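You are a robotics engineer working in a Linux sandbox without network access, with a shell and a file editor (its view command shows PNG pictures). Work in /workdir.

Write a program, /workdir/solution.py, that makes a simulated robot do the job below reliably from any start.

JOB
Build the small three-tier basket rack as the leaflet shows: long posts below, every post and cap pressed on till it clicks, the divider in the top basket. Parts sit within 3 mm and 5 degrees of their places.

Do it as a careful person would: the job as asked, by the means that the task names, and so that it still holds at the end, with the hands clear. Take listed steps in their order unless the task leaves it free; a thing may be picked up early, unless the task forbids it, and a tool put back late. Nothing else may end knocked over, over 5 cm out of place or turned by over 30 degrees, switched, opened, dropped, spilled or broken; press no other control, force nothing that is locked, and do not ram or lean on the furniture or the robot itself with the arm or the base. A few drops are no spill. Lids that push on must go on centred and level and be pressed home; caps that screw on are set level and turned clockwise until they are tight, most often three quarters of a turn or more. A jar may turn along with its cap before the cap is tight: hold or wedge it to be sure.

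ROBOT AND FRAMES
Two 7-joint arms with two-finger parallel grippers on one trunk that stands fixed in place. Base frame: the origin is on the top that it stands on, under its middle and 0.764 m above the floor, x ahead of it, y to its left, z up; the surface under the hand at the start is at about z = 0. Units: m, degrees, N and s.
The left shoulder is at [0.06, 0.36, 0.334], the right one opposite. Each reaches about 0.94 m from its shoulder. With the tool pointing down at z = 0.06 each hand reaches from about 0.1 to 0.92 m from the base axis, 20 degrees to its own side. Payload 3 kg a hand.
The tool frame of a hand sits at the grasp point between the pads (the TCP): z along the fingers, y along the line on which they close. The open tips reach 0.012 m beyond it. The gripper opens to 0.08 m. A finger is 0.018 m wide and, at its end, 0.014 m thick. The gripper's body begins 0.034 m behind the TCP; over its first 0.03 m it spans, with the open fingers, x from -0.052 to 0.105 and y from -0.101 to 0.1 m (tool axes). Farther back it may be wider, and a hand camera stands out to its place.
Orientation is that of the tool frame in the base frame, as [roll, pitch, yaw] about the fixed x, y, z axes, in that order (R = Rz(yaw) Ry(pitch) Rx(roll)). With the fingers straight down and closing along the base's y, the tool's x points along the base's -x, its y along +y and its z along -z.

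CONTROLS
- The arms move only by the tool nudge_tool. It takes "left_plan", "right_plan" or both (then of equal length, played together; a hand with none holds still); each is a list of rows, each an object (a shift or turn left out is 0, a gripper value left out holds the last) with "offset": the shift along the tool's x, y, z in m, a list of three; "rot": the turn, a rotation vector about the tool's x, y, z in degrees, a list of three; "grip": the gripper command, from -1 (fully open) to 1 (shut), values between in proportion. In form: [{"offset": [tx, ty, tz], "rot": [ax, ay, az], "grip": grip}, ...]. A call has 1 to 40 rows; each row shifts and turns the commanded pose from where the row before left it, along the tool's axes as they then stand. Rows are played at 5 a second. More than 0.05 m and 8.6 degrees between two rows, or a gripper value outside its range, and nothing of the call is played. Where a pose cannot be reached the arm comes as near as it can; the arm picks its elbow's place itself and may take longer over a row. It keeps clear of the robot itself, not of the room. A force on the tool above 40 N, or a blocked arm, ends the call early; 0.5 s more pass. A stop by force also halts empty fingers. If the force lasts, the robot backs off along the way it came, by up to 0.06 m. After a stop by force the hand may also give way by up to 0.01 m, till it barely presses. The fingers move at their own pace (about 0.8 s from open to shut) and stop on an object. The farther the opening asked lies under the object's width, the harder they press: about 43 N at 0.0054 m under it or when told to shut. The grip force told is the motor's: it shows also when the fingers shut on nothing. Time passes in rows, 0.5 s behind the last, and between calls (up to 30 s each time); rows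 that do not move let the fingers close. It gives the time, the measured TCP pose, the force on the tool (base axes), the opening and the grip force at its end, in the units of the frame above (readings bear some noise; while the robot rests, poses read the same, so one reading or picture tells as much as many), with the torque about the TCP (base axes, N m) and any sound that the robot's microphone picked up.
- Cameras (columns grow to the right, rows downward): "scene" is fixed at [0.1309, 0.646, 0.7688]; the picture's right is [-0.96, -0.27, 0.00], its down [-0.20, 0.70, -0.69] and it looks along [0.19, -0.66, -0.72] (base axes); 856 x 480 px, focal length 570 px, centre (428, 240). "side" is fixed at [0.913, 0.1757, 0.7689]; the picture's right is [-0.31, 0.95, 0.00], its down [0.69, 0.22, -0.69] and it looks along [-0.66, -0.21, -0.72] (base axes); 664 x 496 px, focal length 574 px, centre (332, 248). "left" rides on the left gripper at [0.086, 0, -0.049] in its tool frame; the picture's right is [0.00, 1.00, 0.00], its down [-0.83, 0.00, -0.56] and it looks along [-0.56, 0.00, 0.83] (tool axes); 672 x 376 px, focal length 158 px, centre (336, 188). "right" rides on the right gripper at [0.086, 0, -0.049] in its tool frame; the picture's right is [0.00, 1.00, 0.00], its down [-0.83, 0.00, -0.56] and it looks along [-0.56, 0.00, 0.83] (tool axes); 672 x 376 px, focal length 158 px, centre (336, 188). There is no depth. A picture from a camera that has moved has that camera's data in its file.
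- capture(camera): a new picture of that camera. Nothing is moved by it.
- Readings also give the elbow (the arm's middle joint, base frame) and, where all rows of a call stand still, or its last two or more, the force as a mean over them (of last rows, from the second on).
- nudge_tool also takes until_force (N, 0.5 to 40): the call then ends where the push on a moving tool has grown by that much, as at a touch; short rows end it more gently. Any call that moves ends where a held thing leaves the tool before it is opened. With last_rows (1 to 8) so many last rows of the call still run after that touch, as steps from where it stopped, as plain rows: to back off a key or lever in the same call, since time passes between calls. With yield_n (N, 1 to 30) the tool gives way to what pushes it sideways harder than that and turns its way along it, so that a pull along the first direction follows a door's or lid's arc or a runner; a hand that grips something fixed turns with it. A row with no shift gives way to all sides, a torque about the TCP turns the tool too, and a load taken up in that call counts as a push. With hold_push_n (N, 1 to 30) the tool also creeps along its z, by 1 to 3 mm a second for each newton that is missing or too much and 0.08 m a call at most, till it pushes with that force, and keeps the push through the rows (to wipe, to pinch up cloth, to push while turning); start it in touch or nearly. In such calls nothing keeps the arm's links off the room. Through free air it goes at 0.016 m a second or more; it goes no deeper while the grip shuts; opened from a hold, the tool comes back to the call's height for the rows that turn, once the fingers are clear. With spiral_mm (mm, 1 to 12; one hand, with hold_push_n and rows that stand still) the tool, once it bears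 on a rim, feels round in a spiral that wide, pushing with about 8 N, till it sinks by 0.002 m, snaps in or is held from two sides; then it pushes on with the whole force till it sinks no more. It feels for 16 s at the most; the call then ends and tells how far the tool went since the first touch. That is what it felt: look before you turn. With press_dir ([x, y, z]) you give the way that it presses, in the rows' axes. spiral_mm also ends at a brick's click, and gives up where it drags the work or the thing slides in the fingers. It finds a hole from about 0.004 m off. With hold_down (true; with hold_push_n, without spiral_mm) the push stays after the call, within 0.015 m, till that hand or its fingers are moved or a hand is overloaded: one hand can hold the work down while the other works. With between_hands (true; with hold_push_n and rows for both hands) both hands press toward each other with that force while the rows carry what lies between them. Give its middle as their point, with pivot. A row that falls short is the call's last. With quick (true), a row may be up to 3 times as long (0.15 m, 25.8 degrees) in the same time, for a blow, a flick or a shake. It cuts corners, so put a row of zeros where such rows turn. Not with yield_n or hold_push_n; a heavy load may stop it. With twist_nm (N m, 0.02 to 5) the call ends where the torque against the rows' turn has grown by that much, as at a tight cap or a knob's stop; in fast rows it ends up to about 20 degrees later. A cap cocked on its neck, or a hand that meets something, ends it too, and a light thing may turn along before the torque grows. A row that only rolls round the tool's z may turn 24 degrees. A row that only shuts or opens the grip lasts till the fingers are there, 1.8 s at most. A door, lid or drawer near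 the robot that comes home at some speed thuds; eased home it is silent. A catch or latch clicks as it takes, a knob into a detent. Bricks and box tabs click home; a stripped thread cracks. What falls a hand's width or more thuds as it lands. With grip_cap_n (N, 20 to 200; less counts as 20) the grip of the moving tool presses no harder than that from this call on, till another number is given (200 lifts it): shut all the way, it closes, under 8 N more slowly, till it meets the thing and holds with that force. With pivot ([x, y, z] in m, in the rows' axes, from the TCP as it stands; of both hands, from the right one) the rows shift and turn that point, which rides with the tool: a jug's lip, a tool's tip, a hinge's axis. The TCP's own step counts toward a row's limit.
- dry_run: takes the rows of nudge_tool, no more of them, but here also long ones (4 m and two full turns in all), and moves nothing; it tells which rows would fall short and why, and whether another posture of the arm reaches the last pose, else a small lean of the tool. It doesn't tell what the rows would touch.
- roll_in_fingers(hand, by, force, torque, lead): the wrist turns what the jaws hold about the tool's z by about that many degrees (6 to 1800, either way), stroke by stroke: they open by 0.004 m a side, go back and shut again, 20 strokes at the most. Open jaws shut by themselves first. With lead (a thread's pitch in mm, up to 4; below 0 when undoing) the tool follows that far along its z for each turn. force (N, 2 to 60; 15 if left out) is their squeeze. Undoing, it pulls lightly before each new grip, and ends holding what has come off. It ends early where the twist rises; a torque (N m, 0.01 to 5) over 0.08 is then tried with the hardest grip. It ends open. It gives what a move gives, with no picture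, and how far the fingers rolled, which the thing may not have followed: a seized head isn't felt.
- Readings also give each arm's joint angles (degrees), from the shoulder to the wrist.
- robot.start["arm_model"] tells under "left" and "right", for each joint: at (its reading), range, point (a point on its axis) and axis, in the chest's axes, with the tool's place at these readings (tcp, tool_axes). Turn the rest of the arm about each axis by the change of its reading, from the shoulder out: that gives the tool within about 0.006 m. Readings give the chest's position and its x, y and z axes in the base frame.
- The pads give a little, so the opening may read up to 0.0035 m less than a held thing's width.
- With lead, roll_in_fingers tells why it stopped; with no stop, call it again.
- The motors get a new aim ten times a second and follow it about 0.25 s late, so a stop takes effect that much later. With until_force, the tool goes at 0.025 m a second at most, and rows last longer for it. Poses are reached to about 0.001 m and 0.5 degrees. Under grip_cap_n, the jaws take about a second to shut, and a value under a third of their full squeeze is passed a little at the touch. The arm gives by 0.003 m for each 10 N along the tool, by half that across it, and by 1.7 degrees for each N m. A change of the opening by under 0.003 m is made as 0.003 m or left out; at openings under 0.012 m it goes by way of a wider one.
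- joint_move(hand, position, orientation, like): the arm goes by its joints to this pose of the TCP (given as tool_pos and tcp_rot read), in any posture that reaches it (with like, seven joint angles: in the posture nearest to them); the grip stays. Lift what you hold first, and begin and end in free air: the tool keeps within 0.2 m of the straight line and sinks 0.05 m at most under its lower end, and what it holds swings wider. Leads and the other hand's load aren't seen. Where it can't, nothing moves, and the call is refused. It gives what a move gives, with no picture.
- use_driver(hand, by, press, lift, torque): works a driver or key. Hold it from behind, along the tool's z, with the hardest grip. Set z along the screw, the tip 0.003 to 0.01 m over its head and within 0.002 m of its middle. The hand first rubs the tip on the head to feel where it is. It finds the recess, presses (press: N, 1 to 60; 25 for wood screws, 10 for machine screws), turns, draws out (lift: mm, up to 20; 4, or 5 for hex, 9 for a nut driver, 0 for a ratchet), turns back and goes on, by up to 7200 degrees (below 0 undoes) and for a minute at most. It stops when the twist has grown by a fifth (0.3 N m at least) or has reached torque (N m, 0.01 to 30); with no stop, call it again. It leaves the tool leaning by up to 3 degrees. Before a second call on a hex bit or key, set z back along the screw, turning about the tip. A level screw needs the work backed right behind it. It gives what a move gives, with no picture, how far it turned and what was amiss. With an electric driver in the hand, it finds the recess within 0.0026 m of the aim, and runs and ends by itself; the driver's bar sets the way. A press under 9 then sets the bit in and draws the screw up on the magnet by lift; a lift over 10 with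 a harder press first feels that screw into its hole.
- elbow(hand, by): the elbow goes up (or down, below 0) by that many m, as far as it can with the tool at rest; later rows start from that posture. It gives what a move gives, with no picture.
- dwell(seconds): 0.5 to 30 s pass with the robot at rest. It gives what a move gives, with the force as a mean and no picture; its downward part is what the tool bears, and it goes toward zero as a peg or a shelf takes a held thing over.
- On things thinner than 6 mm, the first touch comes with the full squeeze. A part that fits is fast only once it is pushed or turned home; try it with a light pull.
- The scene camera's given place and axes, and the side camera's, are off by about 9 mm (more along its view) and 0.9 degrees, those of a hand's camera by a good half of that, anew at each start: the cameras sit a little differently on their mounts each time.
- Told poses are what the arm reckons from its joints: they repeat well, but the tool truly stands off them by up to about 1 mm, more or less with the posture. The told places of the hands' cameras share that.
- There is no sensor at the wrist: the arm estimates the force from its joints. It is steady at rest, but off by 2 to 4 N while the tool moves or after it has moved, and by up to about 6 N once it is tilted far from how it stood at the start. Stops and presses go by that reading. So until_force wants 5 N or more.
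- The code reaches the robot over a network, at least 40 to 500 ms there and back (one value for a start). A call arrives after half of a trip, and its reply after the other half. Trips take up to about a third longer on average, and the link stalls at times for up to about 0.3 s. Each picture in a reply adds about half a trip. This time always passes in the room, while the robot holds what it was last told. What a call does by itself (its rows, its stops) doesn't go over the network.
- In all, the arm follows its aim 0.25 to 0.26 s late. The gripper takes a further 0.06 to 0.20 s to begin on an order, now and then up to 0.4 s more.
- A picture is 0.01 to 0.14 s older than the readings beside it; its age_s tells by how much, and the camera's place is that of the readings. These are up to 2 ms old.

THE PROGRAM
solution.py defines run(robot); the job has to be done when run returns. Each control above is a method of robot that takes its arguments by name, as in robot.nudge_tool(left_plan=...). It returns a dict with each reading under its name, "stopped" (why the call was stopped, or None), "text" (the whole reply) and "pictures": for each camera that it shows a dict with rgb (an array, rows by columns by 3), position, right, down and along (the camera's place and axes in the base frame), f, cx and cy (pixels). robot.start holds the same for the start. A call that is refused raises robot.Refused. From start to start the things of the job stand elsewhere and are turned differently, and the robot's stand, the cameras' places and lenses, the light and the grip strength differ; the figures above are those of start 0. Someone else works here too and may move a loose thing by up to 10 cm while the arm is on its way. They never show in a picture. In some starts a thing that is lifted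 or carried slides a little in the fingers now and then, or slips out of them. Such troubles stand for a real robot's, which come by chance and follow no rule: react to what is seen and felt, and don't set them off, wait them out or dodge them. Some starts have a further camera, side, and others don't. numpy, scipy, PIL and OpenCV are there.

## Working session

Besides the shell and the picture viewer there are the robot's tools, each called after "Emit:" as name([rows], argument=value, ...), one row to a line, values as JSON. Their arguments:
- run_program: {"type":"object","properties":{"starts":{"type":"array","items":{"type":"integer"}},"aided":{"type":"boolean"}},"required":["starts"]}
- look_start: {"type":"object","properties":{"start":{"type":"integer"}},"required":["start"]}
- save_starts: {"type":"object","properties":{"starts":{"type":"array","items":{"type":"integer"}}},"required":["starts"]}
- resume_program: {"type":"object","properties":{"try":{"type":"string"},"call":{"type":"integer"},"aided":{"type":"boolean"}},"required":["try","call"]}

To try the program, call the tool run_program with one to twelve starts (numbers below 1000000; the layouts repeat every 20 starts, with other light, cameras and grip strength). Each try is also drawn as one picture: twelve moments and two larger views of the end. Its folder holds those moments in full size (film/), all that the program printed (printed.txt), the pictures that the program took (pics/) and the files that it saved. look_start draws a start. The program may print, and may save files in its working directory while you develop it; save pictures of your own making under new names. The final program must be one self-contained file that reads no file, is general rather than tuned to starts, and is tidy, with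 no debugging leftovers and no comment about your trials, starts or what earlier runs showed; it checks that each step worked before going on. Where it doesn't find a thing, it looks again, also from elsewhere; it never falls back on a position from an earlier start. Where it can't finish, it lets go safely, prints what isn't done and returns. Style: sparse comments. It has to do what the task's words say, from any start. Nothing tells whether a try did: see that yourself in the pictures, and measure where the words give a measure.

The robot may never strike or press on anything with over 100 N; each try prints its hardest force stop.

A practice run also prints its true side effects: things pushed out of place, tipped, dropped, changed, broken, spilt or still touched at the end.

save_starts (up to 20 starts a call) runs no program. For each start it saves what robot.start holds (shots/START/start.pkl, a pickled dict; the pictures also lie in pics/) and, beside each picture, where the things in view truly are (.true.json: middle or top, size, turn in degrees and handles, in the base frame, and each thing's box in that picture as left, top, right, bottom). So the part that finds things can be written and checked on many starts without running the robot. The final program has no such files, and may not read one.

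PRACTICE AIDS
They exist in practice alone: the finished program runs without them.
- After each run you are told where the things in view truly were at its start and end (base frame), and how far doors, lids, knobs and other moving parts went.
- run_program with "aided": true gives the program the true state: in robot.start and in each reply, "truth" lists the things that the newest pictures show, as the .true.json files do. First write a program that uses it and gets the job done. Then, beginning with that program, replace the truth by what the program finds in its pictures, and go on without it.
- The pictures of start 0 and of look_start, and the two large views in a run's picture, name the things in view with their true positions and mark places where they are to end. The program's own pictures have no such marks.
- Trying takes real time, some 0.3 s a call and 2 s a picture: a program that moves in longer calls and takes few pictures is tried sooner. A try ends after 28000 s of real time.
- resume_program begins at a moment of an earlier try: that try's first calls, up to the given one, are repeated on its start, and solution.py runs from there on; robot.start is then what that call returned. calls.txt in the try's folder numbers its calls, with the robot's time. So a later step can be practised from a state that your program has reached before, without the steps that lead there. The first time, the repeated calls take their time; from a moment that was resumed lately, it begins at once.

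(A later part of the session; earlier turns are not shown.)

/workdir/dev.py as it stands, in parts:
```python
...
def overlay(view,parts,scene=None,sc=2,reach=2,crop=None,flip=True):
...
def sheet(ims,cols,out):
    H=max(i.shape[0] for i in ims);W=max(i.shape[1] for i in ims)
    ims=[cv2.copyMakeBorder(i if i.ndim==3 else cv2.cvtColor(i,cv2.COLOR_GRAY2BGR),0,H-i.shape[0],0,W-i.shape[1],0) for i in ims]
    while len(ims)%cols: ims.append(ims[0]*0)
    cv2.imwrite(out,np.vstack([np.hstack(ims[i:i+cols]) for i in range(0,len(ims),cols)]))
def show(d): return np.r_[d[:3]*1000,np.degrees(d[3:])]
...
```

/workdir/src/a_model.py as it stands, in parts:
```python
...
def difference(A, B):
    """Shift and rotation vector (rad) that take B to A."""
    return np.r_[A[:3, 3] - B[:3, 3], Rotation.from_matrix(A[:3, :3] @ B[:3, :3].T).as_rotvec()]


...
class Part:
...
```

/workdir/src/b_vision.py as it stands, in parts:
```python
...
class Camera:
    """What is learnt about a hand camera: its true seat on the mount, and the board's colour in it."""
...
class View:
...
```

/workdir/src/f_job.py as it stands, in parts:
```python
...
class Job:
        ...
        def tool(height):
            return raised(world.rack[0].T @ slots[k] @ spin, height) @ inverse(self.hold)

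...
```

```bash
cd /workdir && cat src/f_job.py tail.py dev.py
```

```text
GRIPPED = {'long post': 0.0148, 'short post': 0.0148, 'cap': 0.0177, 'basket': 0.009, 'divider': 0.003}
ENTRY = {'long post': PEG, 'short post': SPIGOT - BOSS, 'cap': SPIGOT - BOSS, 'basket': SPIGOT, 'divider': 0.030}
HOLD_DOUBT = {'long post': (1, 0.7, 1.5, 0.3, 2, 0.01), 'short post': (1, 0.7, 1.5, 0.3, 2, 0.01),
              'cap': (1, 0.7, 0.7, 0.3, 2, 0.01), 'basket': (3, 1.5, 2, 3, 3, 1), 'divider': (2, 0.7, 1.5, 0.5, 3, 0.5)}
SEARCH = [(0, 0), (0, 0), (1.2, 0), (-1.2, 0), (0, 1.2), (0, -1.2), (2.4, 0), (-2.4, 0)]
OVER_LOOSE = 0.125


class Job:
    def __init__(self, robot):
        self.link = Link(robot)
        self.world = World([Arm(self.link, 'left'), Arm(self.link, 'right')])
        self.arm = self.held = self.hold = None

    # Getting about

    def park(self, arm):
        arm.move(raised(arm.aim, max(0.42 - arm.aim[2, 3], 0.001)),
                 pose((0.40, 0.62 * arm.side, 0.5), pointing(30 * arm.side)))

    def use(self, arm):
        if arm is not self.arm:
            if self.arm:
                self.park(self.arm)
            self.arm = arm

    def route(self, goal, opening):
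        """Up, across and down to the goal, by the lowest way that has room; None if there is none."""
        start, room, load = self.arm.aim, self.world.room(self.held), None
        under = np.vstack([box(*b) for b in HAND + finger_boxes(opening)])
        if self.held:
            corners = apply(self.hold, self.held.shape.vertices)
            load, under = (corners.min(0), corners.max(0)), np.vstack([under, corners])
        step = difference(goal, start)
        if np.linalg.norm(step[:2]) < 0.012 and np.linalg.norm(step[3:]) < 0.15:
            return [goal]
        lowest = OVER_LOOSE - min((under @ T[2, :3]).min() for T in (start, goal))
        for z in np.arange(max(start[2, 3], goal[2, 3], lowest), 0.56, 0.025):
            first, second = raised(start, z - start[2, 3]), raised(goal, z - goal[2, 3])
            if np.isfinite(room.strain(self.arm, self.arm.between(first, second), opening, load, 0.012)).all():
                return [first, second, goal]
        return None

    def travel(self, goal, opening=None):
        way = self.route(goal, opening or self.arm.opening)
        if way is None:
            raise Trouble(f'no free way for the {self.arm.name} arm')
        self.arm.move(*way, opening=opening)

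    # Looking

    def look_from(self, spot, yaw, pitch=0):
        """A picture from over the spot, as low as there is room for; none if there is no room."""
        poses = [pose((*spot[:2], z), pointing(yaw, pitch)) for z in (0.18, 0.22, 0.27, 0.32, 0.37)]
        for goal, strain in zip(poses, self.world.room().strain(self.arm, poses, 0.08, spare=0.02)):
            if strain < 3 and self.route(goal, 0.08):
                self.travel(goal, 0.08)
                return [self.arm.look()]
        return []

    def tour(self, arm):
        """Pictures of the board's middle and of the end that is far from this arm, from all sides."""
        self.use(arm)
        far, middle, near = apply(self.world.board.T, [(0.03, -0.22 * arm.side, 0), (0.02, 0, 0), (-0.03, 0, 0)])
        yaws = np.array([30, -90, -210]) * arm.side
        stops = [(far, yaw) for yaw in yaws] + [(middle, yaw) for yaw in yaws[::-1]] + [(middle, 0, 30), (near, 0, -15)]
        return [view for stop in stops for view in self.look_from(*stop)]

    def first_survey(self):
        """Finds the board and the baskets, and calibrates both hand cameras on them."""
        world, views = self.world, []
        for arm in world.arms:
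            self.park(arm)
        self.use(world.arms[0])
        for y in (0.2, 0.0, -0.2):
            self.arm.move(pose((0.38, y, 0.38), pointing(0, 25)), opening=0.08)
            views.append(self.arm.look())
        learn_wood(self.arm.camera, views)
        world.board, views = Board(views), []
        for arm in world.arms:
            seen = self.tour(arm)
            learn_wood(arm.camera, seen)
            views += seen
        spots = [T for T in basket_spots(views, 0.057) if world.board.margin(T[:3, 3]) > -0.03]
        if len(spots) < 3:
            raise Trouble('not all baskets are in sight')
        baskets, cameras = [Part('basket', T) for T in spots[:3]], [arm.camera for arm in world.arms]
        fit([Body([b], (10, 10, 4, 0.5, 0.5, 5)) for b in baskets], views, baskets, (8, 5, 3, 2), cameras)
        baskets.sort(key=lambda b: -b.T[2, 3])
        baskets = [standing(kind, b.T) for kind, b in zip(('footed basket', 'basket', 'basket'), baskets)]
        fit([resting(b) for b in baskets], views, baskets, (3, 2, 2), cameras)
        for view in views:
            view.grade()
        world.board = Board(views)
        world.board.find_leaflet(views)
        world.rack, world.loose = baskets[:1], baskets[1:]
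        self.update(views)

    def track_rack(self, views, others=(), reaches=(5, 3, 2, 2)):
        rack = self.world.rack
        level = standing('footed basket', rack[0].T).T @ inverse(rack[0].T)
        for part in rack:
            part.T = level @ part.T
        fit([Body(rack, (4, 4, 0.7, 0.25, 0.25, 2)), *others], views, self.world.parts, reaches)

    def update(self, views):
        """Brings what is known of the parts into line with the views."""
        world = self.world
        self.track_rack(views)
        if share(world.rack, views, world.parts) < 0.35:
            self.refind_rack(views)
        for part in list(world.loose):
            close = nearest(views, part.middle, 6)
            fit([resting(part)], close, world.parts, (4, 2, 2))
            seen, expected = support([part], close, world.parts)
            if expected > 15 and seen < 0.35 * expected:
                world.loose.remove(part)
        if 'basket' in world.missing():
            for T in basket_spots(views, BOARD_Z + BASKET_HEIGHT, [p for p in world.parts if p.shape.pink]):
                basket = Part('basket', T)
                fit([Body([basket], (10, 10, 3, 2, 2, 5))], views, world.parts, (8, 5, 3, 2))
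                if 'basket' in world.missing() and share([basket], views, world.parts) > 0.45:
                    world.loose.append(basket)
        wanted = [kind for kind in world.missing() if kind != 'basket']
        hidden_by = [p for p in world.parts if not p.shape.pink]
        world.loose += find_white(views, world.board, world.parts, hidden_by, wanted)

    def refind_rack(self, views):
        rack = self.world.rack
        top = max((p for p in rack if p.shape.pink), key=lambda p: p.T[2, 3])
        shape, best = [inverse(top.T) @ p.T for p in rack], (0.0, [p.T for p in rack])
        for spot, spin in product(basket_spots(views, top.T[2, 3]), spins('basket')):
            for part, T in zip(rack, shape):
                part.T = spot @ spin @ T
            self.track_rack(views, reaches=(8, 5, 3, 2))
            moved = difference(rack[0].T, best[1][0])
            sure = share(rack, views, rack) - 0.3 * np.linalg.norm(moved[:2]) - 0.01 * abs(moved[5])
            best = max(best, (sure, [p.T for p in rack]), key=lambda b: b[0])
        for part, T in zip(rack, best[1]):
            part.T = T
        if best[0] < 0.35:
            raise Trouble('the rack is not to be found')

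    def survey(self):
        arms = sorted(self.world.arms, key=lambda arm: arm is not self.arm)
        self.update([view for arm in arms for view in self.tour(arm)])

    # Taking and setting

    def take(self, move):
        arm, part, world = move.arm, move.part, self.world
        self.use(arm)
        for _ in range(3):
            goal, was = part.T @ move.grasp, part.middle
            self.travel(raised(goal, part.span[1] + 0.026 - goal[2, 3]), OPENING[part.kind])
            view = arm.look()
            fit([resting(part)], [view], world.parts, (6, 4, 2, 2))
            if share([part], [view], world.parts) < 0.3:
                raise Trouble(f'the {part.kind} is no longer where it was')
            if np.linalg.norm(part.middle - was) < 0.004:
                break
        goal = part.T @ move.grasp
        arm.settle(raised(goal, arm.T[2, 3] - goal[2, 3] - 0.008), 0.0008)
        if not arm.sink(arm.T[2, 3] - goal[2, 3], 9):
            raise Trouble(f'the fingers met something at the {part.kind}')
        arm.settle(goal, 0.0008)
        arm.grip(0)
        self.held, self.hold = part, centred(part.kind, inverse(arm.T) @ part.T)
        self.check_grip()
        if not arm.line(raised(arm.aim, 0.03), step=0.01):
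            raise Trouble(f'the {part.kind} is caught')

    def check_grip(self):
        if abs(self.arm.opening - GRIPPED[self.held.kind]) > min(0.003, GRIPPED[self.held.kind] / 2):
            raise Trouble(f'the {self.held.kind} is not in the fingers')

    def sight(self):
        """Measures the held part and the rack in one picture."""
        self.check_grip()
        view, part = self.arm.look(), self.held
        part.T = view.tool @ self.hold
        self.track_rack([view], [Body([part], HOLD_DOUBT[part.kind], view.tool)])
        self.hold = inverse(view.tool) @ part.T
        return view

    def let_go(self):
        arm, part = self.arm, self.held
        part.T = arm.T @ self.hold
        arm.line(arm.T)
        arm.grip(OPENING[part.kind])
        self.held = None
        arm.line(raised(arm.aim, part.span[1] + 0.035 - arm.T[2, 3]), step=0.012)

    def stand(self, spot):
        """Stands the held part on the board."""
        arm, part, world = self.arm, self.held, self.world
        cost, _, spin = world.put(world.room(part), arm, part.kind, [spot], inverse(self.hold))
        goal = spot @ spin @ inverse(self.hold)
        self.travel(raised(goal, 0.02))
        self.check_grip()
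        arm.sink(0.016, 8)
        arm.sink(0.006, 5, step=0.001)
        self.let_go()
        part.T = spot
        view = arm.look()
        fit([resting(part)], [view], world.parts, (6, 4, 2, 2))
        if share([part], [view], world.parts) < 0.3:
            raise Trouble(f'the {part.kind} does not stand where it was put')

    def mount(self):
        """Brings the held part to one of its open places and pushes it home."""
        arm, part, world = self.arm, self.held, self.world
        kind, slots = world.to_do[0]
        targets = [world.rack[0].T @ T for T in slots]
        cost, k, spin = world.put(world.room(part), arm, kind, targets, inverse(self.hold))

        def tool(height):
            return raised(world.rack[0].T @ slots[k] @ spin, height) @ inverse(self.hold)

        self.travel(tool(ENTRY[kind] + 0.02))
        for offset in SEARCH:
            view = self.sight()
            if share(world.rack, [view], world.parts) < 0.25:
                raise Trouble('the rack is no longer where it was')
            aside = arm.T[:3, :2] @ offset * (1e-3, 1e-3, 0)
            arm.settle(shifted(tool(ENTRY[kind] + 0.010), aside), 0.001)
            arm.settle(shifted(tool(ENTRY[kind] + 0.003), aside), 0.0004)
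            arm.sink(0.008, 6, step=0.0006)
            if arm.T[2, 3] < tool(ENTRY[kind] - 0.003)[2, 3]:
                break
            arm.line(tool(ENTRY[kind] + 0.02), step=0.008)
        else:
            raise Trouble(f'the {kind} does not go on')
        clicks, snaps = self.link.clicks, kind in ROUND
        arm.sink(arm.T[2, 3] - tool(0)[2, 3], 10, step=0.0015)
        for _ in range(8 if snaps else 1):
            if self.link.clicks == clicks:
                arm.sink(0.0015, 35, step=0.0015)
        if snaps and self.link.clicks == clicks:
            raise Trouble(f'the {kind} did not click')
        self.let_go()
        part.T = world.rack[0].T @ slots.pop(k) @ spin
        world.loose.remove(part)
        world.rack.append(part)
        if not slots:
            world.to_do.pop(0)
        self.track_rack([arm.look()])

    def step(self):
        world = self.world
        kind, slots = world.to_do[0]
        move = world.clearing_move() if len(slots) == len(CORNERS) else None
        if move:
            self.take(move)
            return self.stand(move.target)
        move = world.next_move(self.arm)
        if not move:
            raise Trouble(f'no {kind} is within reach')
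        self.take(move)
        self.mount()

    def build(self):
        self.first_survey()
        while self.world.to_do:
            self.step()
        self.park(self.arm)


def run(robot):
    Job(robot).build()

# ---- development logging (not part of the final program)
import pickle, traceback, time as _time
np.set_printoptions(precision=2, suppress=True, linewidth=200)
_log = []; _views = []; _S = {'n': 0, 'job': None}
def log(*a):
    with open('log.txt', 'a') as f: print(*a, file=f)
def _mm(v): return np.round(np.asarray(v) * 1000, 1)
def _d(A, B):
    d = difference(A, B); return np.r_[d[:3] * 1000, np.degrees(d[3:])].round(1)
_call = Link.call
def call(self, control, **k):
    r = _call(self, control, **k); _S['n'] += 1
    h = k.get('hand') or ('left' if 'left_plan' in k else 'right')
    odd = [l for l in r['text'].splitlines() if ':' not in l or not (l.startswith(('left_', 'right_', 'chest', 'time', 'truth', 'things')))]
    log(f"  #{_S['n']} t{r['time']:.0f} {h[0]}{len(k.get(h + '_plan', []))} {_mm(r[h + '_tool_pos'])} F{np.round(r[h + '_ft_force'], 1)} w{r[h + '_gripper_width'] * 1000:.1f}",
        f"u{k['until_force']}" if 'until_force' in k else '', np.round(r[h + '_joint angles']).astype(int) if len(k.get(h + '_plan', [])) > 6 and 'until_force' not in k else '', ' | '.join(odd)[:200])
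    return r
Link.call = call
_look = Arm.look
def look(self):
    b = self.bias.copy(); rob = self.link.robot; cap = rob.capture; got = []
    class P:
        def capture(s, **k): got.append(cap(**k)); return got[0]
    self.link.robot = P()
    try: v = _look(self)
    finally: self.link.robot = rob
    _S['n'] += 1; v.n = _S['n']; v.hand = self.name; v.truth = got[0].get('truth'); v.opening = self.opening; _S['view'] = v
    log(f"  #{_S['n']} look {self.name} bias{_mm(self.bias)}")
    return v
Arm.look = look
def _snap(tag):
    j = _S['job']; v = _S.get('view')
    if v is None or j.world.board is None: return
    rec = dict(tag=tag, n=v.n, hand=v.hand, opening=v.opening, seat=v.camera.seat.copy(), wood=v.camera.wood, truth=v.truth, told=v.told,
               parts=[(p.kind, p.T.copy(), 'rack' if p in j.world.rack else 'held' if p is j.held else 'loose') for p in j.world.parts],
               board=dict(vars(j.world.board)), to_do=[(k, list(T)) for k, T in j.world.to_do], hold=j.hold, calls=_S['n'])
    with open('snaps.pkl', 'ab') as f: pickle.dump(rec, f)
def _wrap(name, after=None):
    f = getattr(Job, name)
    def g(self, *a, **k):
        _S['job'] = self; t = _time.process_time()
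        info = ''
        if a and isinstance(a[0], Move):
            m = a[0]; T = m.part.T @ m.grasp
            info = f'{m.part.kind} {_mm(m.part.middle)} {m.arm.name} cost {m.cost:.1f} yaw {np.degrees(np.arctan2(-T[0, 1], T[1, 1])):.0f} pitch {np.degrees(np.arcsin(-T[2, 0])):.0f}'
        if name != 'sight': log(f'{name} {info}')
        hold = self.hold
        try: r = f(self, *a, **k)
        except Trouble as e:
            log(f'TROUBLE in {name}: {e}'); _snap(name + ' trouble'); raise
        if after: after(self, hold, r)
        _snap(name)
        return r
    setattr(Job, name, g)
def _sighted(j, hold, v):
    P = j.world.parts
    log(f'  sight hold change {_d(j.hold, hold)} rack {_mm(j.world.rack[0].T[:3, 3])} {heading(j.world.rack[0].T):.1f} lean {lean(j.world.rack[0].T):.1f} share held {share([j.held], [v], P):.2f} rack {share(j.world.rack, [v], P):.2f}')
def _listed(j, *_):
    log('  parts', [(p.kind, _mm(p.middle).round().astype(int).tolist(), round(lean(p.T))) for p in j.world.loose], 'missing', j.world.missing())
for _n, _a in (('first_survey', None), ('update', _listed), ('take', None), ('stand', None), ('mount', None), ('sight', _sighted), ('let_go', None), ('recover', None)):
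    if hasattr(Job, _n): _wrap(_n, _a)
_run = run
def run(robot):
    try: _run(robot)
    except Exception:
        log(traceback.format_exc()); print(traceback.format_exc()[-600:])
    print('cpu', round(_time.process_time()), 'calls', _S['n'])
import glob, json, pickle, sys, time
exec(''.join(open(f).read() for f in sorted(glob.glob('/workdir/src/*.py'))))
np.set_printoptions(precision=2,suppress=True,linewidth=170)
NAMES={'small footed basket':'footed basket','small basket':'basket','long post':'long post','short post':'short post','post cap':'cap','basket divider':'divider'}
def truth_parts(things):
    out=[]
    for t in things:
        k=NAMES.get(t['name'])
        if not k: continue
        x,y,z=t['centre']; f,top=t['foot_top_z']
        if k=='footed basket': T=pose((x,y,top-0.012),turn('z',t['yaw']))
        elif k=='basket': T=pose((x,y,top),turn('z',t['yaw']))
        elif k=='divider': T=pose((x,y,f),turn('z',t['yaw']+90))
        else: T=pose((x,y,f))
        out.append(Part(k,T))
    return out
def truth(s):
    th={}
    for f in glob.glob(f'/workdir/shots/{s%20}/pics/*.true.json'):
        for t in json.load(open(f))['things']: th[(t['name'],tuple(t['centre']))]=t
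    return truth_parts(th.values())
def survey_views(s,run='007'):
    data=pickle.load(open(f'/workdir/runs/{run}_start{s}/survey.pkl','rb'))[0]
    cams={'left':Camera(),'right':Camera()}
    vs=[]
    for h,p,o in data:
        v=View(p,cams[h],o); v.hand=h; vs.append(v)
    return vs,cams
def overlay(view,parts,scene=None,sc=2,reach=2,crop=None,flip=True):
    im=cv2.resize(view.rgb[...,::-1].astype(np.uint8),None,fx=sc,fy=sc,interpolation=cv2.INTER_CUBIC)
    allp=[]
    for p in parts:
        e=Edges(view,p,scene or parts,reach)
        if not len(e.points): continue
        px=view.project(apply(p.T,e.points))[0]; allp.append(px)
        for q,f,w,x in zip(px,e.found,e.weight,e.expected):
            c=(0,255,0) if w>0.3*x else (255,128,0)
            cv2.circle(im,tuple((((q+0.5)*sc-0.5)*16).round().astype(int)),10,c,-1,cv2.LINE_AA,4)
    if crop is not None:
        c=(view.project(np.array(crop[0]))[0]*sc).astype(int); r=crop[1]*sc
        im=cv2.copyMakeBorder(im,r,r,r,r,0); c=np.clip(c,0,[672*sc,376*sc]); im=im[c[1]:c[1]+2*r,c[0]:c[0]+2*r]
    return np.ascontiguousarray(im[::-1,::-1]) if flip else im
def sheet(ims,cols,out):
    H=max(i.shape[0] for i in ims);W=max(i.shape[1] for i in ims)
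    ims=[cv2.copyMakeBorder(i if i.ndim==3 else cv2.cvtColor(i,cv2.COLOR_GRAY2BGR),0,H-i.shape[0],0,W-i.shape[1],0) for i in ims]
    while len(ims)%cols: ims.append(ims[0]*0)
    cv2.imwrite(out,np.vstack([np.hstack(ims[i:i+cols]) for i in range(0,len(ims),cols)]))
def show(d): return np.r_[d[:3]*1000,np.degrees(d[3:])]
def rectify(view,T,half=(0.02,0.02),res=0.0001,grid=0.005):
    xs=np.arange(-half[0],half[0]+res/2,res); ys=np.arange(-half[1],half[1]+res/2,res)
    X,Y=np.meshgrid(xs,ys); px=view.project(apply(T,np.stack([X,Y,0*X],-1)))[0]
    im=np.clip(view.read(view.rgb,px,cv2.INTER_CUBIC),0,255)[...,::-1].astype(np.uint8).copy()
    if grid:
        for x in np.arange(-round(half[0]/grid),round(half[0]/grid)+1)*grid:
            for y in np.arange(-round(half[1]/grid),round(half[1]/grid)+1)*grid:
                cv2.circle(im,(int(round((x+half[0])/res)),int(round((y+half[1])/res))),2 if x==0 and y==0 else 1,(255,255,0),-1)
    return im
```

```bash
cd /workdir; ls runs/008_start0 runs/008_start0/pics | head -80; cat mk.sh; sed -e 's/| .*joints allow.*//' runs/008_start0/log.txt | cut -c1-170 | tail -75
```

```text
runs/008_start0:
calls.txt
film
film.png
log.txt
pics
printed.txt
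snaps.pkl
solution.py

runs/008_start0/pics:
000_left.json
000_left.png
000_right.json
000_right.png
000_scene.json
000_scene.png
000_side.json
000_side.png
005_left.json
005_left.png
008_left.json
008_left.png
010_left.json
010_left.png
013_left.json
013_left.png
015_left.json
015_left.png
018_left.json
018_left.png
020_left.json
020_left.png
023_left.json
023_left.png
025_left.json
025_left.png
028_left.json
028_left.png
030_left.json
030_left.png
035_right.json
035_right.png
037_right.json
037_right.png
040_right.json
040_right.png
042_right.json
042_right.png
045_right.json
045_right.png
047_right.json
047_right.png
050_right.json
050_right.png
052_right.json
052_right.png
055_right.json
055_right.png
068_right.json
068_right.png
074_left.json
074_left.png
089_left.json
089_left.png
091_left.json
091_left.png
104_left.json
104_left.png
111_right.json
111_right.png
118_right.json
118_right.png
130_right.json
130_right.png
132_right.json
132_right.png
139_right.json
139_right.png
#!/bin/sh
cd /workdir; cat src/*.py tail.py $@ > solution.py; python3 -m py_compile solution.py && echo built
  #85 t192 l30 [400.1 621.7 499.4] F[-1.2 -0.1  0.7] w27.3  [-120   68  130  112  -51  114   40] left joints allow a turn about the tool's z of: [260.0, -100.0]
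  #86 t201 r40 [259.2 185.  404.1] F[ 0.5 -0.8  0.1] w31.9  [   2   65  108   99  -62  102 -142] right joints allow a turn about the tool's z of: [290.0, -70.0]
  #87 t204 r9 [259.2 186.7 141.8] F[ 0.8 -1.7  0.4] w31.9  [   0   78   86  114  -81   82 -137] right joints allow a turn about the tool's z of: [260.0, -70.0]
  #88 t205 r1 [261.2 185.  137.3] F[ 0.7 -1.2  0.3] w31.9   right joints allow a turn about the tool's z of: [260.0, -70.0]
  #89 look right bias[-0.1  0.2  0.4]
  #90 t206 r1 [259.9 185.  129. ] F[-0.3 -1.9  0.4] w31.9   right joints allow a turn about the tool's z of: [260.0, -70.0]
  #91 t208 r12 [260.4 185.   83.6] F[ 0.  -0.8  0.4] w31.9 u9  right joints allow a turn about the tool's z of: [250.0, -70.0]
  #92 t210 r1 [260.6 185.   83.6] F[ 1.1 -1.   0.5] w14.8   right joints allow a turn about the tool's z of: [250.0, -70.0]
  #93 t211 r4 [260.3 185.2 113.5] F[-0.3 -1.4 -0.2] w14.8   right joints allow a turn about the tool's z of: [330.0, -70.0]
mount 
  #94 t220 r39 [366.2 107.2 164.6] F[ 1.4 -0.9  0.4] w14.8  [-13  48  75 121 -57  59 113] right joints allow a turn about the tool's z of: [30.0, -330.0]
  #95 look right bias[0.1 0.3 0.5]
  sight hold change [ 1.7  0.1 -1.   0.1  0.5 -0. ] rack [310.4  20.3  60.1] 90.0 lean 0.2 share held 0.84 rack 0.93
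  #96 t220 r1 [366.4 105.8 154.9] F[ 1.2 -0.4  0.2] w14.8   right joints allow a turn about the tool's z of: [30.0, -330.0]
  #97 t221 r1 [366.5 106.4 148.1] F[ 0.5 -0.6  0.9] w14.8   right joints allow a turn about the tool's z of: [30.0, -330.0]
  #98 t225 r14 [366.1 106.9 139.6] F[ 0.8 -1.1  0. ] w14.8 u6  right joints allow a turn about the tool's z of: [30.0, -330.0]
  #99 t226 r5 [367.  107.  135.4] F[ 0.9 -0.9  4.5] w14.8 u10  right joints allow a turn about the tool's z of: [30.0, -330.0]
  #100 t227 r2 [367.5 107.6 135. ] F[ 1.4 -0.4  6.4] w14.8 u35  right joints allow a turn about the tool's z of: [30.0, -330.0]
  #101 t228 r2 [368.  108.4 134.3] F[1.4 0.4 7.6] w14.8 u35  right joints allow a turn about the tool's z of: [30.0, -330.0]
  #102 t229 r2 [367.9 108.4 134. ] F[ 0.7 -1.  11.6] w14.8 u35  right joints allow a turn about the tool's z of: [30.0, -330.0] | heard: snap
let_go 
  #103 t230 r1 [368.8 108.  134.4] F[-0.5 -2.2  2.5] w14.8   right joints allow a turn about the tool's z of: [30.0, -330.0]
  #104 t231 r1 [369.1 107.8 133.3] F[ 0.1 -1.3 -0.3] w31.9   right joints allow a turn about the tool's z of: [30.0, -330.0]
  #105 t233 r6 [368.7 107.8 197.7] F[ 0.2  0.  -0.9] w31.9   right joints allow a turn about the tool's z of: [30.0, -330.0]
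  #106 look right bias[0.2 0.1 0.5]
take long post [260.5 235.1  60.8] right cost 1.8 yaw -110 pitch -0
  #107 t242 r38 [261.2 234.6 137. ] F[ 1.6 -1.4  0.1] w31.9  [   8   79   84  104  -81   82 -139] right joints allow a turn about the tool's z of: [260.0, -70.0]
  #108 look right bias[-0.   0.3  0.5]
  #109 t243 r1 [260.  234.8 129.1] F[ 1.3 -1.2  0. ] w31.9   right joints allow a turn about the tool's z of: [260.0, -70.0]
  #110 t246 r12 [260.3 235.   83.7] F[0.  0.9 0.1] w31.9 u9  right joints allow a turn about the tool's z of: [260.0, -70.0]
  #111 t247 r1 [260.3 235.   83.6] F[0.  0.9 0.3] w14.8   right joints allow a turn about the tool's z of: [260.0, -70.0]
  #112 t248 r4 [259.7 234.7 113.5] F[ 0.7 -0.4  0.8] w14.8   right joints allow a turn about the tool's z of: [260.0, -70.0]
mount 
  #113 t256 r38 [259.1 108.1 165.7] F[-0.2 -0.9  0.6] w14.8  [-10  39  78 132 -51  52 113] right joints allow a turn about the tool's z of: [30.0, -330.0]
  #114 look right bias[ 0.1 -0.   0.2]
  sight hold change [ 3.   0.3 -3.1 -0.2  1.3 -0. ] rack [312.3  21.   59.2] 88.7 lean 0.2 share held 0.75 rack 0.83
  #115 t257 r1 [260.9 108.9 151.5] F[-1.2 -0.8  0.6] w14.8   right joints allow a turn about the tool's z of: [20.0, -330.0]
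  #116 t258 r1 [259.5 110.  146.3] F[-1.  -0.6  3.9] w14.8   right joints allow a turn about the tool's z of: [20.0, -330.0]
  #117 t259 r1 [259.5 109.  146.3] F[-2.   0.6  6.1] w14.8   right joints allow a turn about the tool's z of: [20.0, -330.0]
  #118 t260 r1 [261.  109.1 145. ] F[-2.2  0.4  6.8] w14.8   right joints allow a turn about the tool's z of: [20.0, -330.0]
  #119 t260 r1 [260.8 109.2 144.5] F[-1.6 -0.5  5. ] w14.8   right joints allow a turn about the tool's z of: [20.0, -330.0]
  #120 t261 r1 [259.9 108.4 144.6] F[-1.3 -0.8  4.2] w14.8   right joints allow a turn about the tool's z of: [20.0, -330.0]
  #121 t262 r1 [259.9 108.4 144.5] F[-1.2 -0.7  4.2] w14.8   right joints allow a turn about the tool's z of: [20.0, -330.0]
  #122 t263 r1 [260.9 109.1 144.5] F[-1.2 -0.7  3.5] w14.8   right joints allow a turn about the tool's z of: [20.0, -330.0]
  #123 t266 r14 [261.2 108.4 136.7] F[-0.9 -0.9  2.6] w14.8 u6  right joints allow a turn about the tool's z of: [20.0, -330.0]
  #124 t268 r5 [261.2 108.5 129.2] F[-0.7 -1.3  2.4] w14.8 u10  right joints allow a turn about the tool's z of: [30.0, -330.0]
  #125 t269 r2 [261.  108.6 128.8] F[-0.9 -1.2  2.8] w14.8 u35  right joints allow a turn about the tool's z of: [30.0, -330.0]
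  #126 t270 r2 [260.3 108.7 127.8] F[-1.1 -0.3  6.3] w14.8 u35  right joints allow a turn about the tool's z of: [30.0, -330.0]
  #127 t271 r2 [260.4 108.9 127.6] F[-1.4 -0.8  9. ] w14.8 u35  right joints allow a turn about the tool's z of: [30.0, -330.0]
  #128 t272 r2 [260.7 109.4 127.4] F[-2.6 -0.8 11.4] w14.8 u35  right joints allow a turn about the tool's z of: [30.0, -330.0]
  #129 t273 r2 [260.2 110.  126.8] F[-2.8 -1.5 13. ] w14.8 u35  right joints allow a turn about the tool's z of: [30.0, -330.0]
  #130 t274 r2 [260.2 110.  126.3] F[-3.2 -0.6 15.7] w14.8 u35  right joints allow a turn about the tool's z of: [30.0, -330.0]
  #131 t274 r2 [259.6 110.5 125.6] F[-3.5  0.  17.2] w14.8 u35  right joints allow a turn about the tool's z of: [30.0, -330.0]
  #132 t276 r2 [261.7 107.7 118.8] F[ 1.3 -1.2  1.5] w15.1 u35  right joints allow a turn about the tool's z of: [30.0, -330.0]
TROUBLE in mount: the long post did not click
Traceback (most recent call last):
  File "solution.py", line 1277, in run
    try: _run(robot)
         ~~~~^^^^^^^
  File "solution.py", line 1212, in run
    Job(robot).build()
    ~~~~~~~~~~~~~~~~^^
  File "solution.py", line 1207, in build
    self.step()
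    ~~~~~~~~~^^
  File "solution.py", line 1202, in step
    self.mount()
    ~~~~~~~~~~^^
  File "solution.py", line 1261, in g
    try: r = f(self, *a, **k)
             ~^^^^^^^^^^^^^^^
  File "solution.py", line 1182, in mount
    raise Trouble(f'the {kind} did not click')
<run_path>.Trouble: the long post did not click
```

View /workdir/start0/pics/000_scene.png

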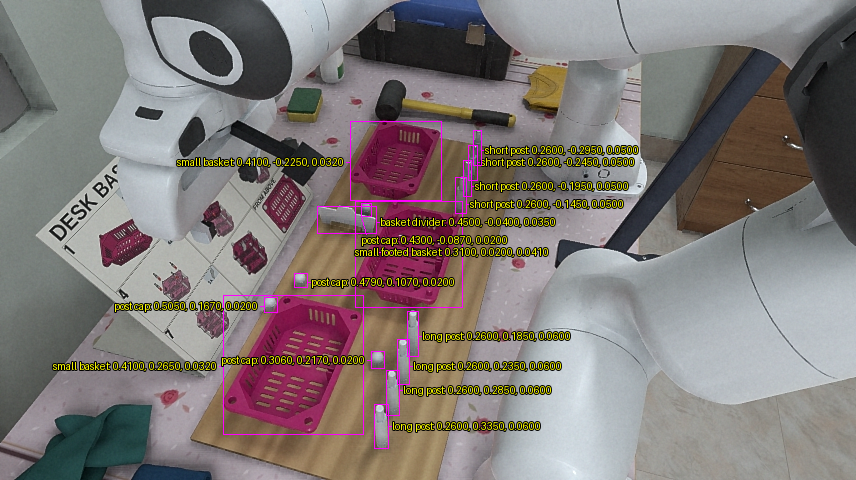

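```bash
cd /workdir && sed -n '100,150p' runs/008_start0/calls.txt | cut -c1-150 | grep -n capture; cat > snaps.py <<'EOF'
from dev import *
from PIL import Image
import os
def load(run):
    out=[]
    with open(f'/workdir/runs/{run}/snaps.pkl','rb') as f:
        while True:
            try: out.append(pickle.load(f))
            except EOFError: return out
def view_of(run,rec):
    best=None
    for j in glob.glob(f'/workdir/runs/{run}/pics/*_{rec["hand"]}.json'):
        d=json.load(open(j)); d=d.get('camera',d)
        e=np.linalg.norm(np.array(d['position'])-rec['told'][:3,3])+1e-6*abs(int(os.path.basename(j).split('_')[0])-rec['n'])
        if best is None or e<best[0]: best=(e,j,d)
    e,j,d=best; d=dict(d); d['rgb']=np.array(Image.open(j[:-4]+'png').convert('RGB'))
    c=Camera(); c.seat=rec['seat']; c.wood=rec['wood']
    v=View(d,c,rec['opening']); v.file=j; return v
def parts_of(rec):
    P=[]
    for k,T,w in rec['parts']:
        p=Part(k,T.copy()); p.where=w; P.append(p)
    return P
EOF
cat runs/008_start0/pics/139_right.json; python3 -c "
from snaps import *
S=load('008_start0')
for i,r in enumerate(S): print(i,r['tag'],r['n'])
"
```

```text
7:106 232.7 s capture
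9:108 241.7 s capture
15:114 256.4 s capture
{"position": [0.1748, 0.1251, 0.2147], "right": [0.197, 0.9804, -0.0008], "down": [0.8094, -0.1622, 0.5644], "along": [0.5532, -0.1118, -0.8255], "f": 158.4, "cx": 336.0, "cy": 188.0, "age_s": 0.028}0 update 41
1 first_survey 41
2 take 43
3 let_go 43
4 stand 54
5 take 58
6 let_go 58
7 stand 71
8 take 73
9 let_go 73
10 stand 84
11 take 89
12 sight 95
13 let_go 95
14 mount 106
15 take 108
16 sight 114
17 mount trouble 114
```

```bash
cd /workdir && cat > w1.py <<'EOF'
from snaps import *
S=load('008_start0'); ims=[]
for i in (12,16):
    r=S[i]; v=view_of('008_start0',r); P=parts_of(r); print(v.file, v.opening)
    held=[p for p in P if p.where=='held'][0]
    print(show(difference(v.tool@r['hold'],held.T)), r['hold'][:3,3]*1000, held.T[:3,3]*1000)
    print([ (t['name'],t['centre'],t.get('yaw')) for t in r['truth'] if 'long' in t['name'] or 'foot' in t['name']])
    ims.append(overlay(v,[p for p in P if p.where!='loose'],P,sc=6,crop=(held.middle,55),flip=True))
    ims.append(overlay(v,[],P,sc=6,crop=(held.middle,55),flip=True))
sheet(ims,2,'v/a.png')
EOF
python3 w1.py
```

```text
Traceback (most recent call last):
  File "/workdir/w1.py", line 4, in <module>
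    r=S[i]; v=view_of('008_start0',r); P=parts_of(r); print(v.file, v.opening)
                                                                    ^^^^^^^^^
AttributeError: 'View' object has no attribute 'opening'
```

View /workdir/v/a.png

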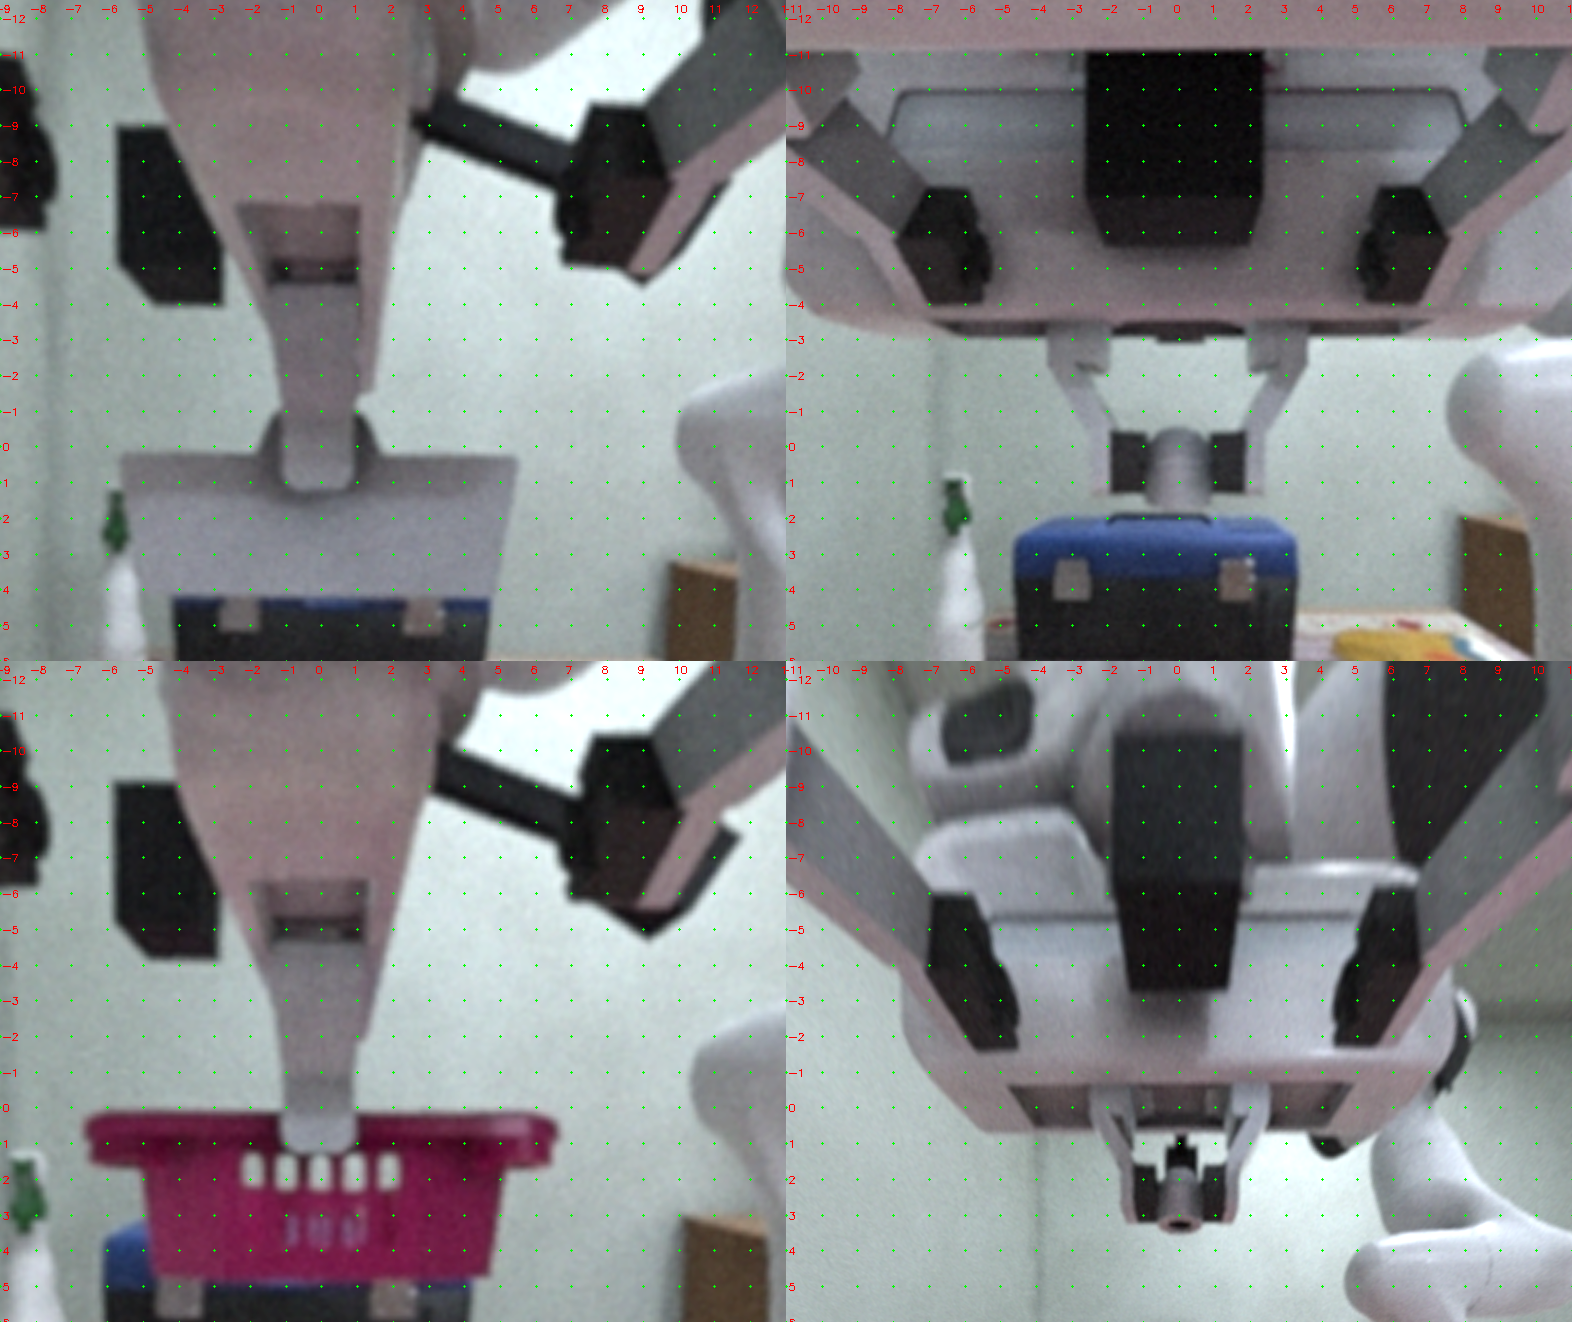

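```bash
cd /workdir && sed -i 's/, v.opening)/)/' w1.py && python3 w1.py
```

```text
/workdir/runs/008_start0/pics/118_right.json
[ 0. -0.  0.  0.  0.  0.] [ 1.86  0.07 73.  ] [364.52 108.23  92.06]
[('small footed basket', [0.31, 0.02, 0.041], -90.0), ('long post', [0.366, 0.107, 0.141], 0.0), ('long post', [0.26, 0.235, 0.06], -90.0), ('long post', [0.26, 0.285, 0.06], -90.0), ('long post', [0.26, 0.335, 0.06], -90.0)]
/workdir/runs/008_start0/pics/139_right.json
[ 0.  0.  0. -0. -0. -0.] [ 2.78  0.31 71.17] [256.76 108.85  94.76]
[('small footed basket', [0.311, 0.021, 0.041], -91.0), ('long post', [0.368, 0.107, 0.111], 0.0), ('long post', [0.259, 0.108, 0.142], 8.0), ('long post', [0.26, 0.285, 0.06], -90.0), ('long post', [0.26, 0.335, 0.06], -90.0)]
```

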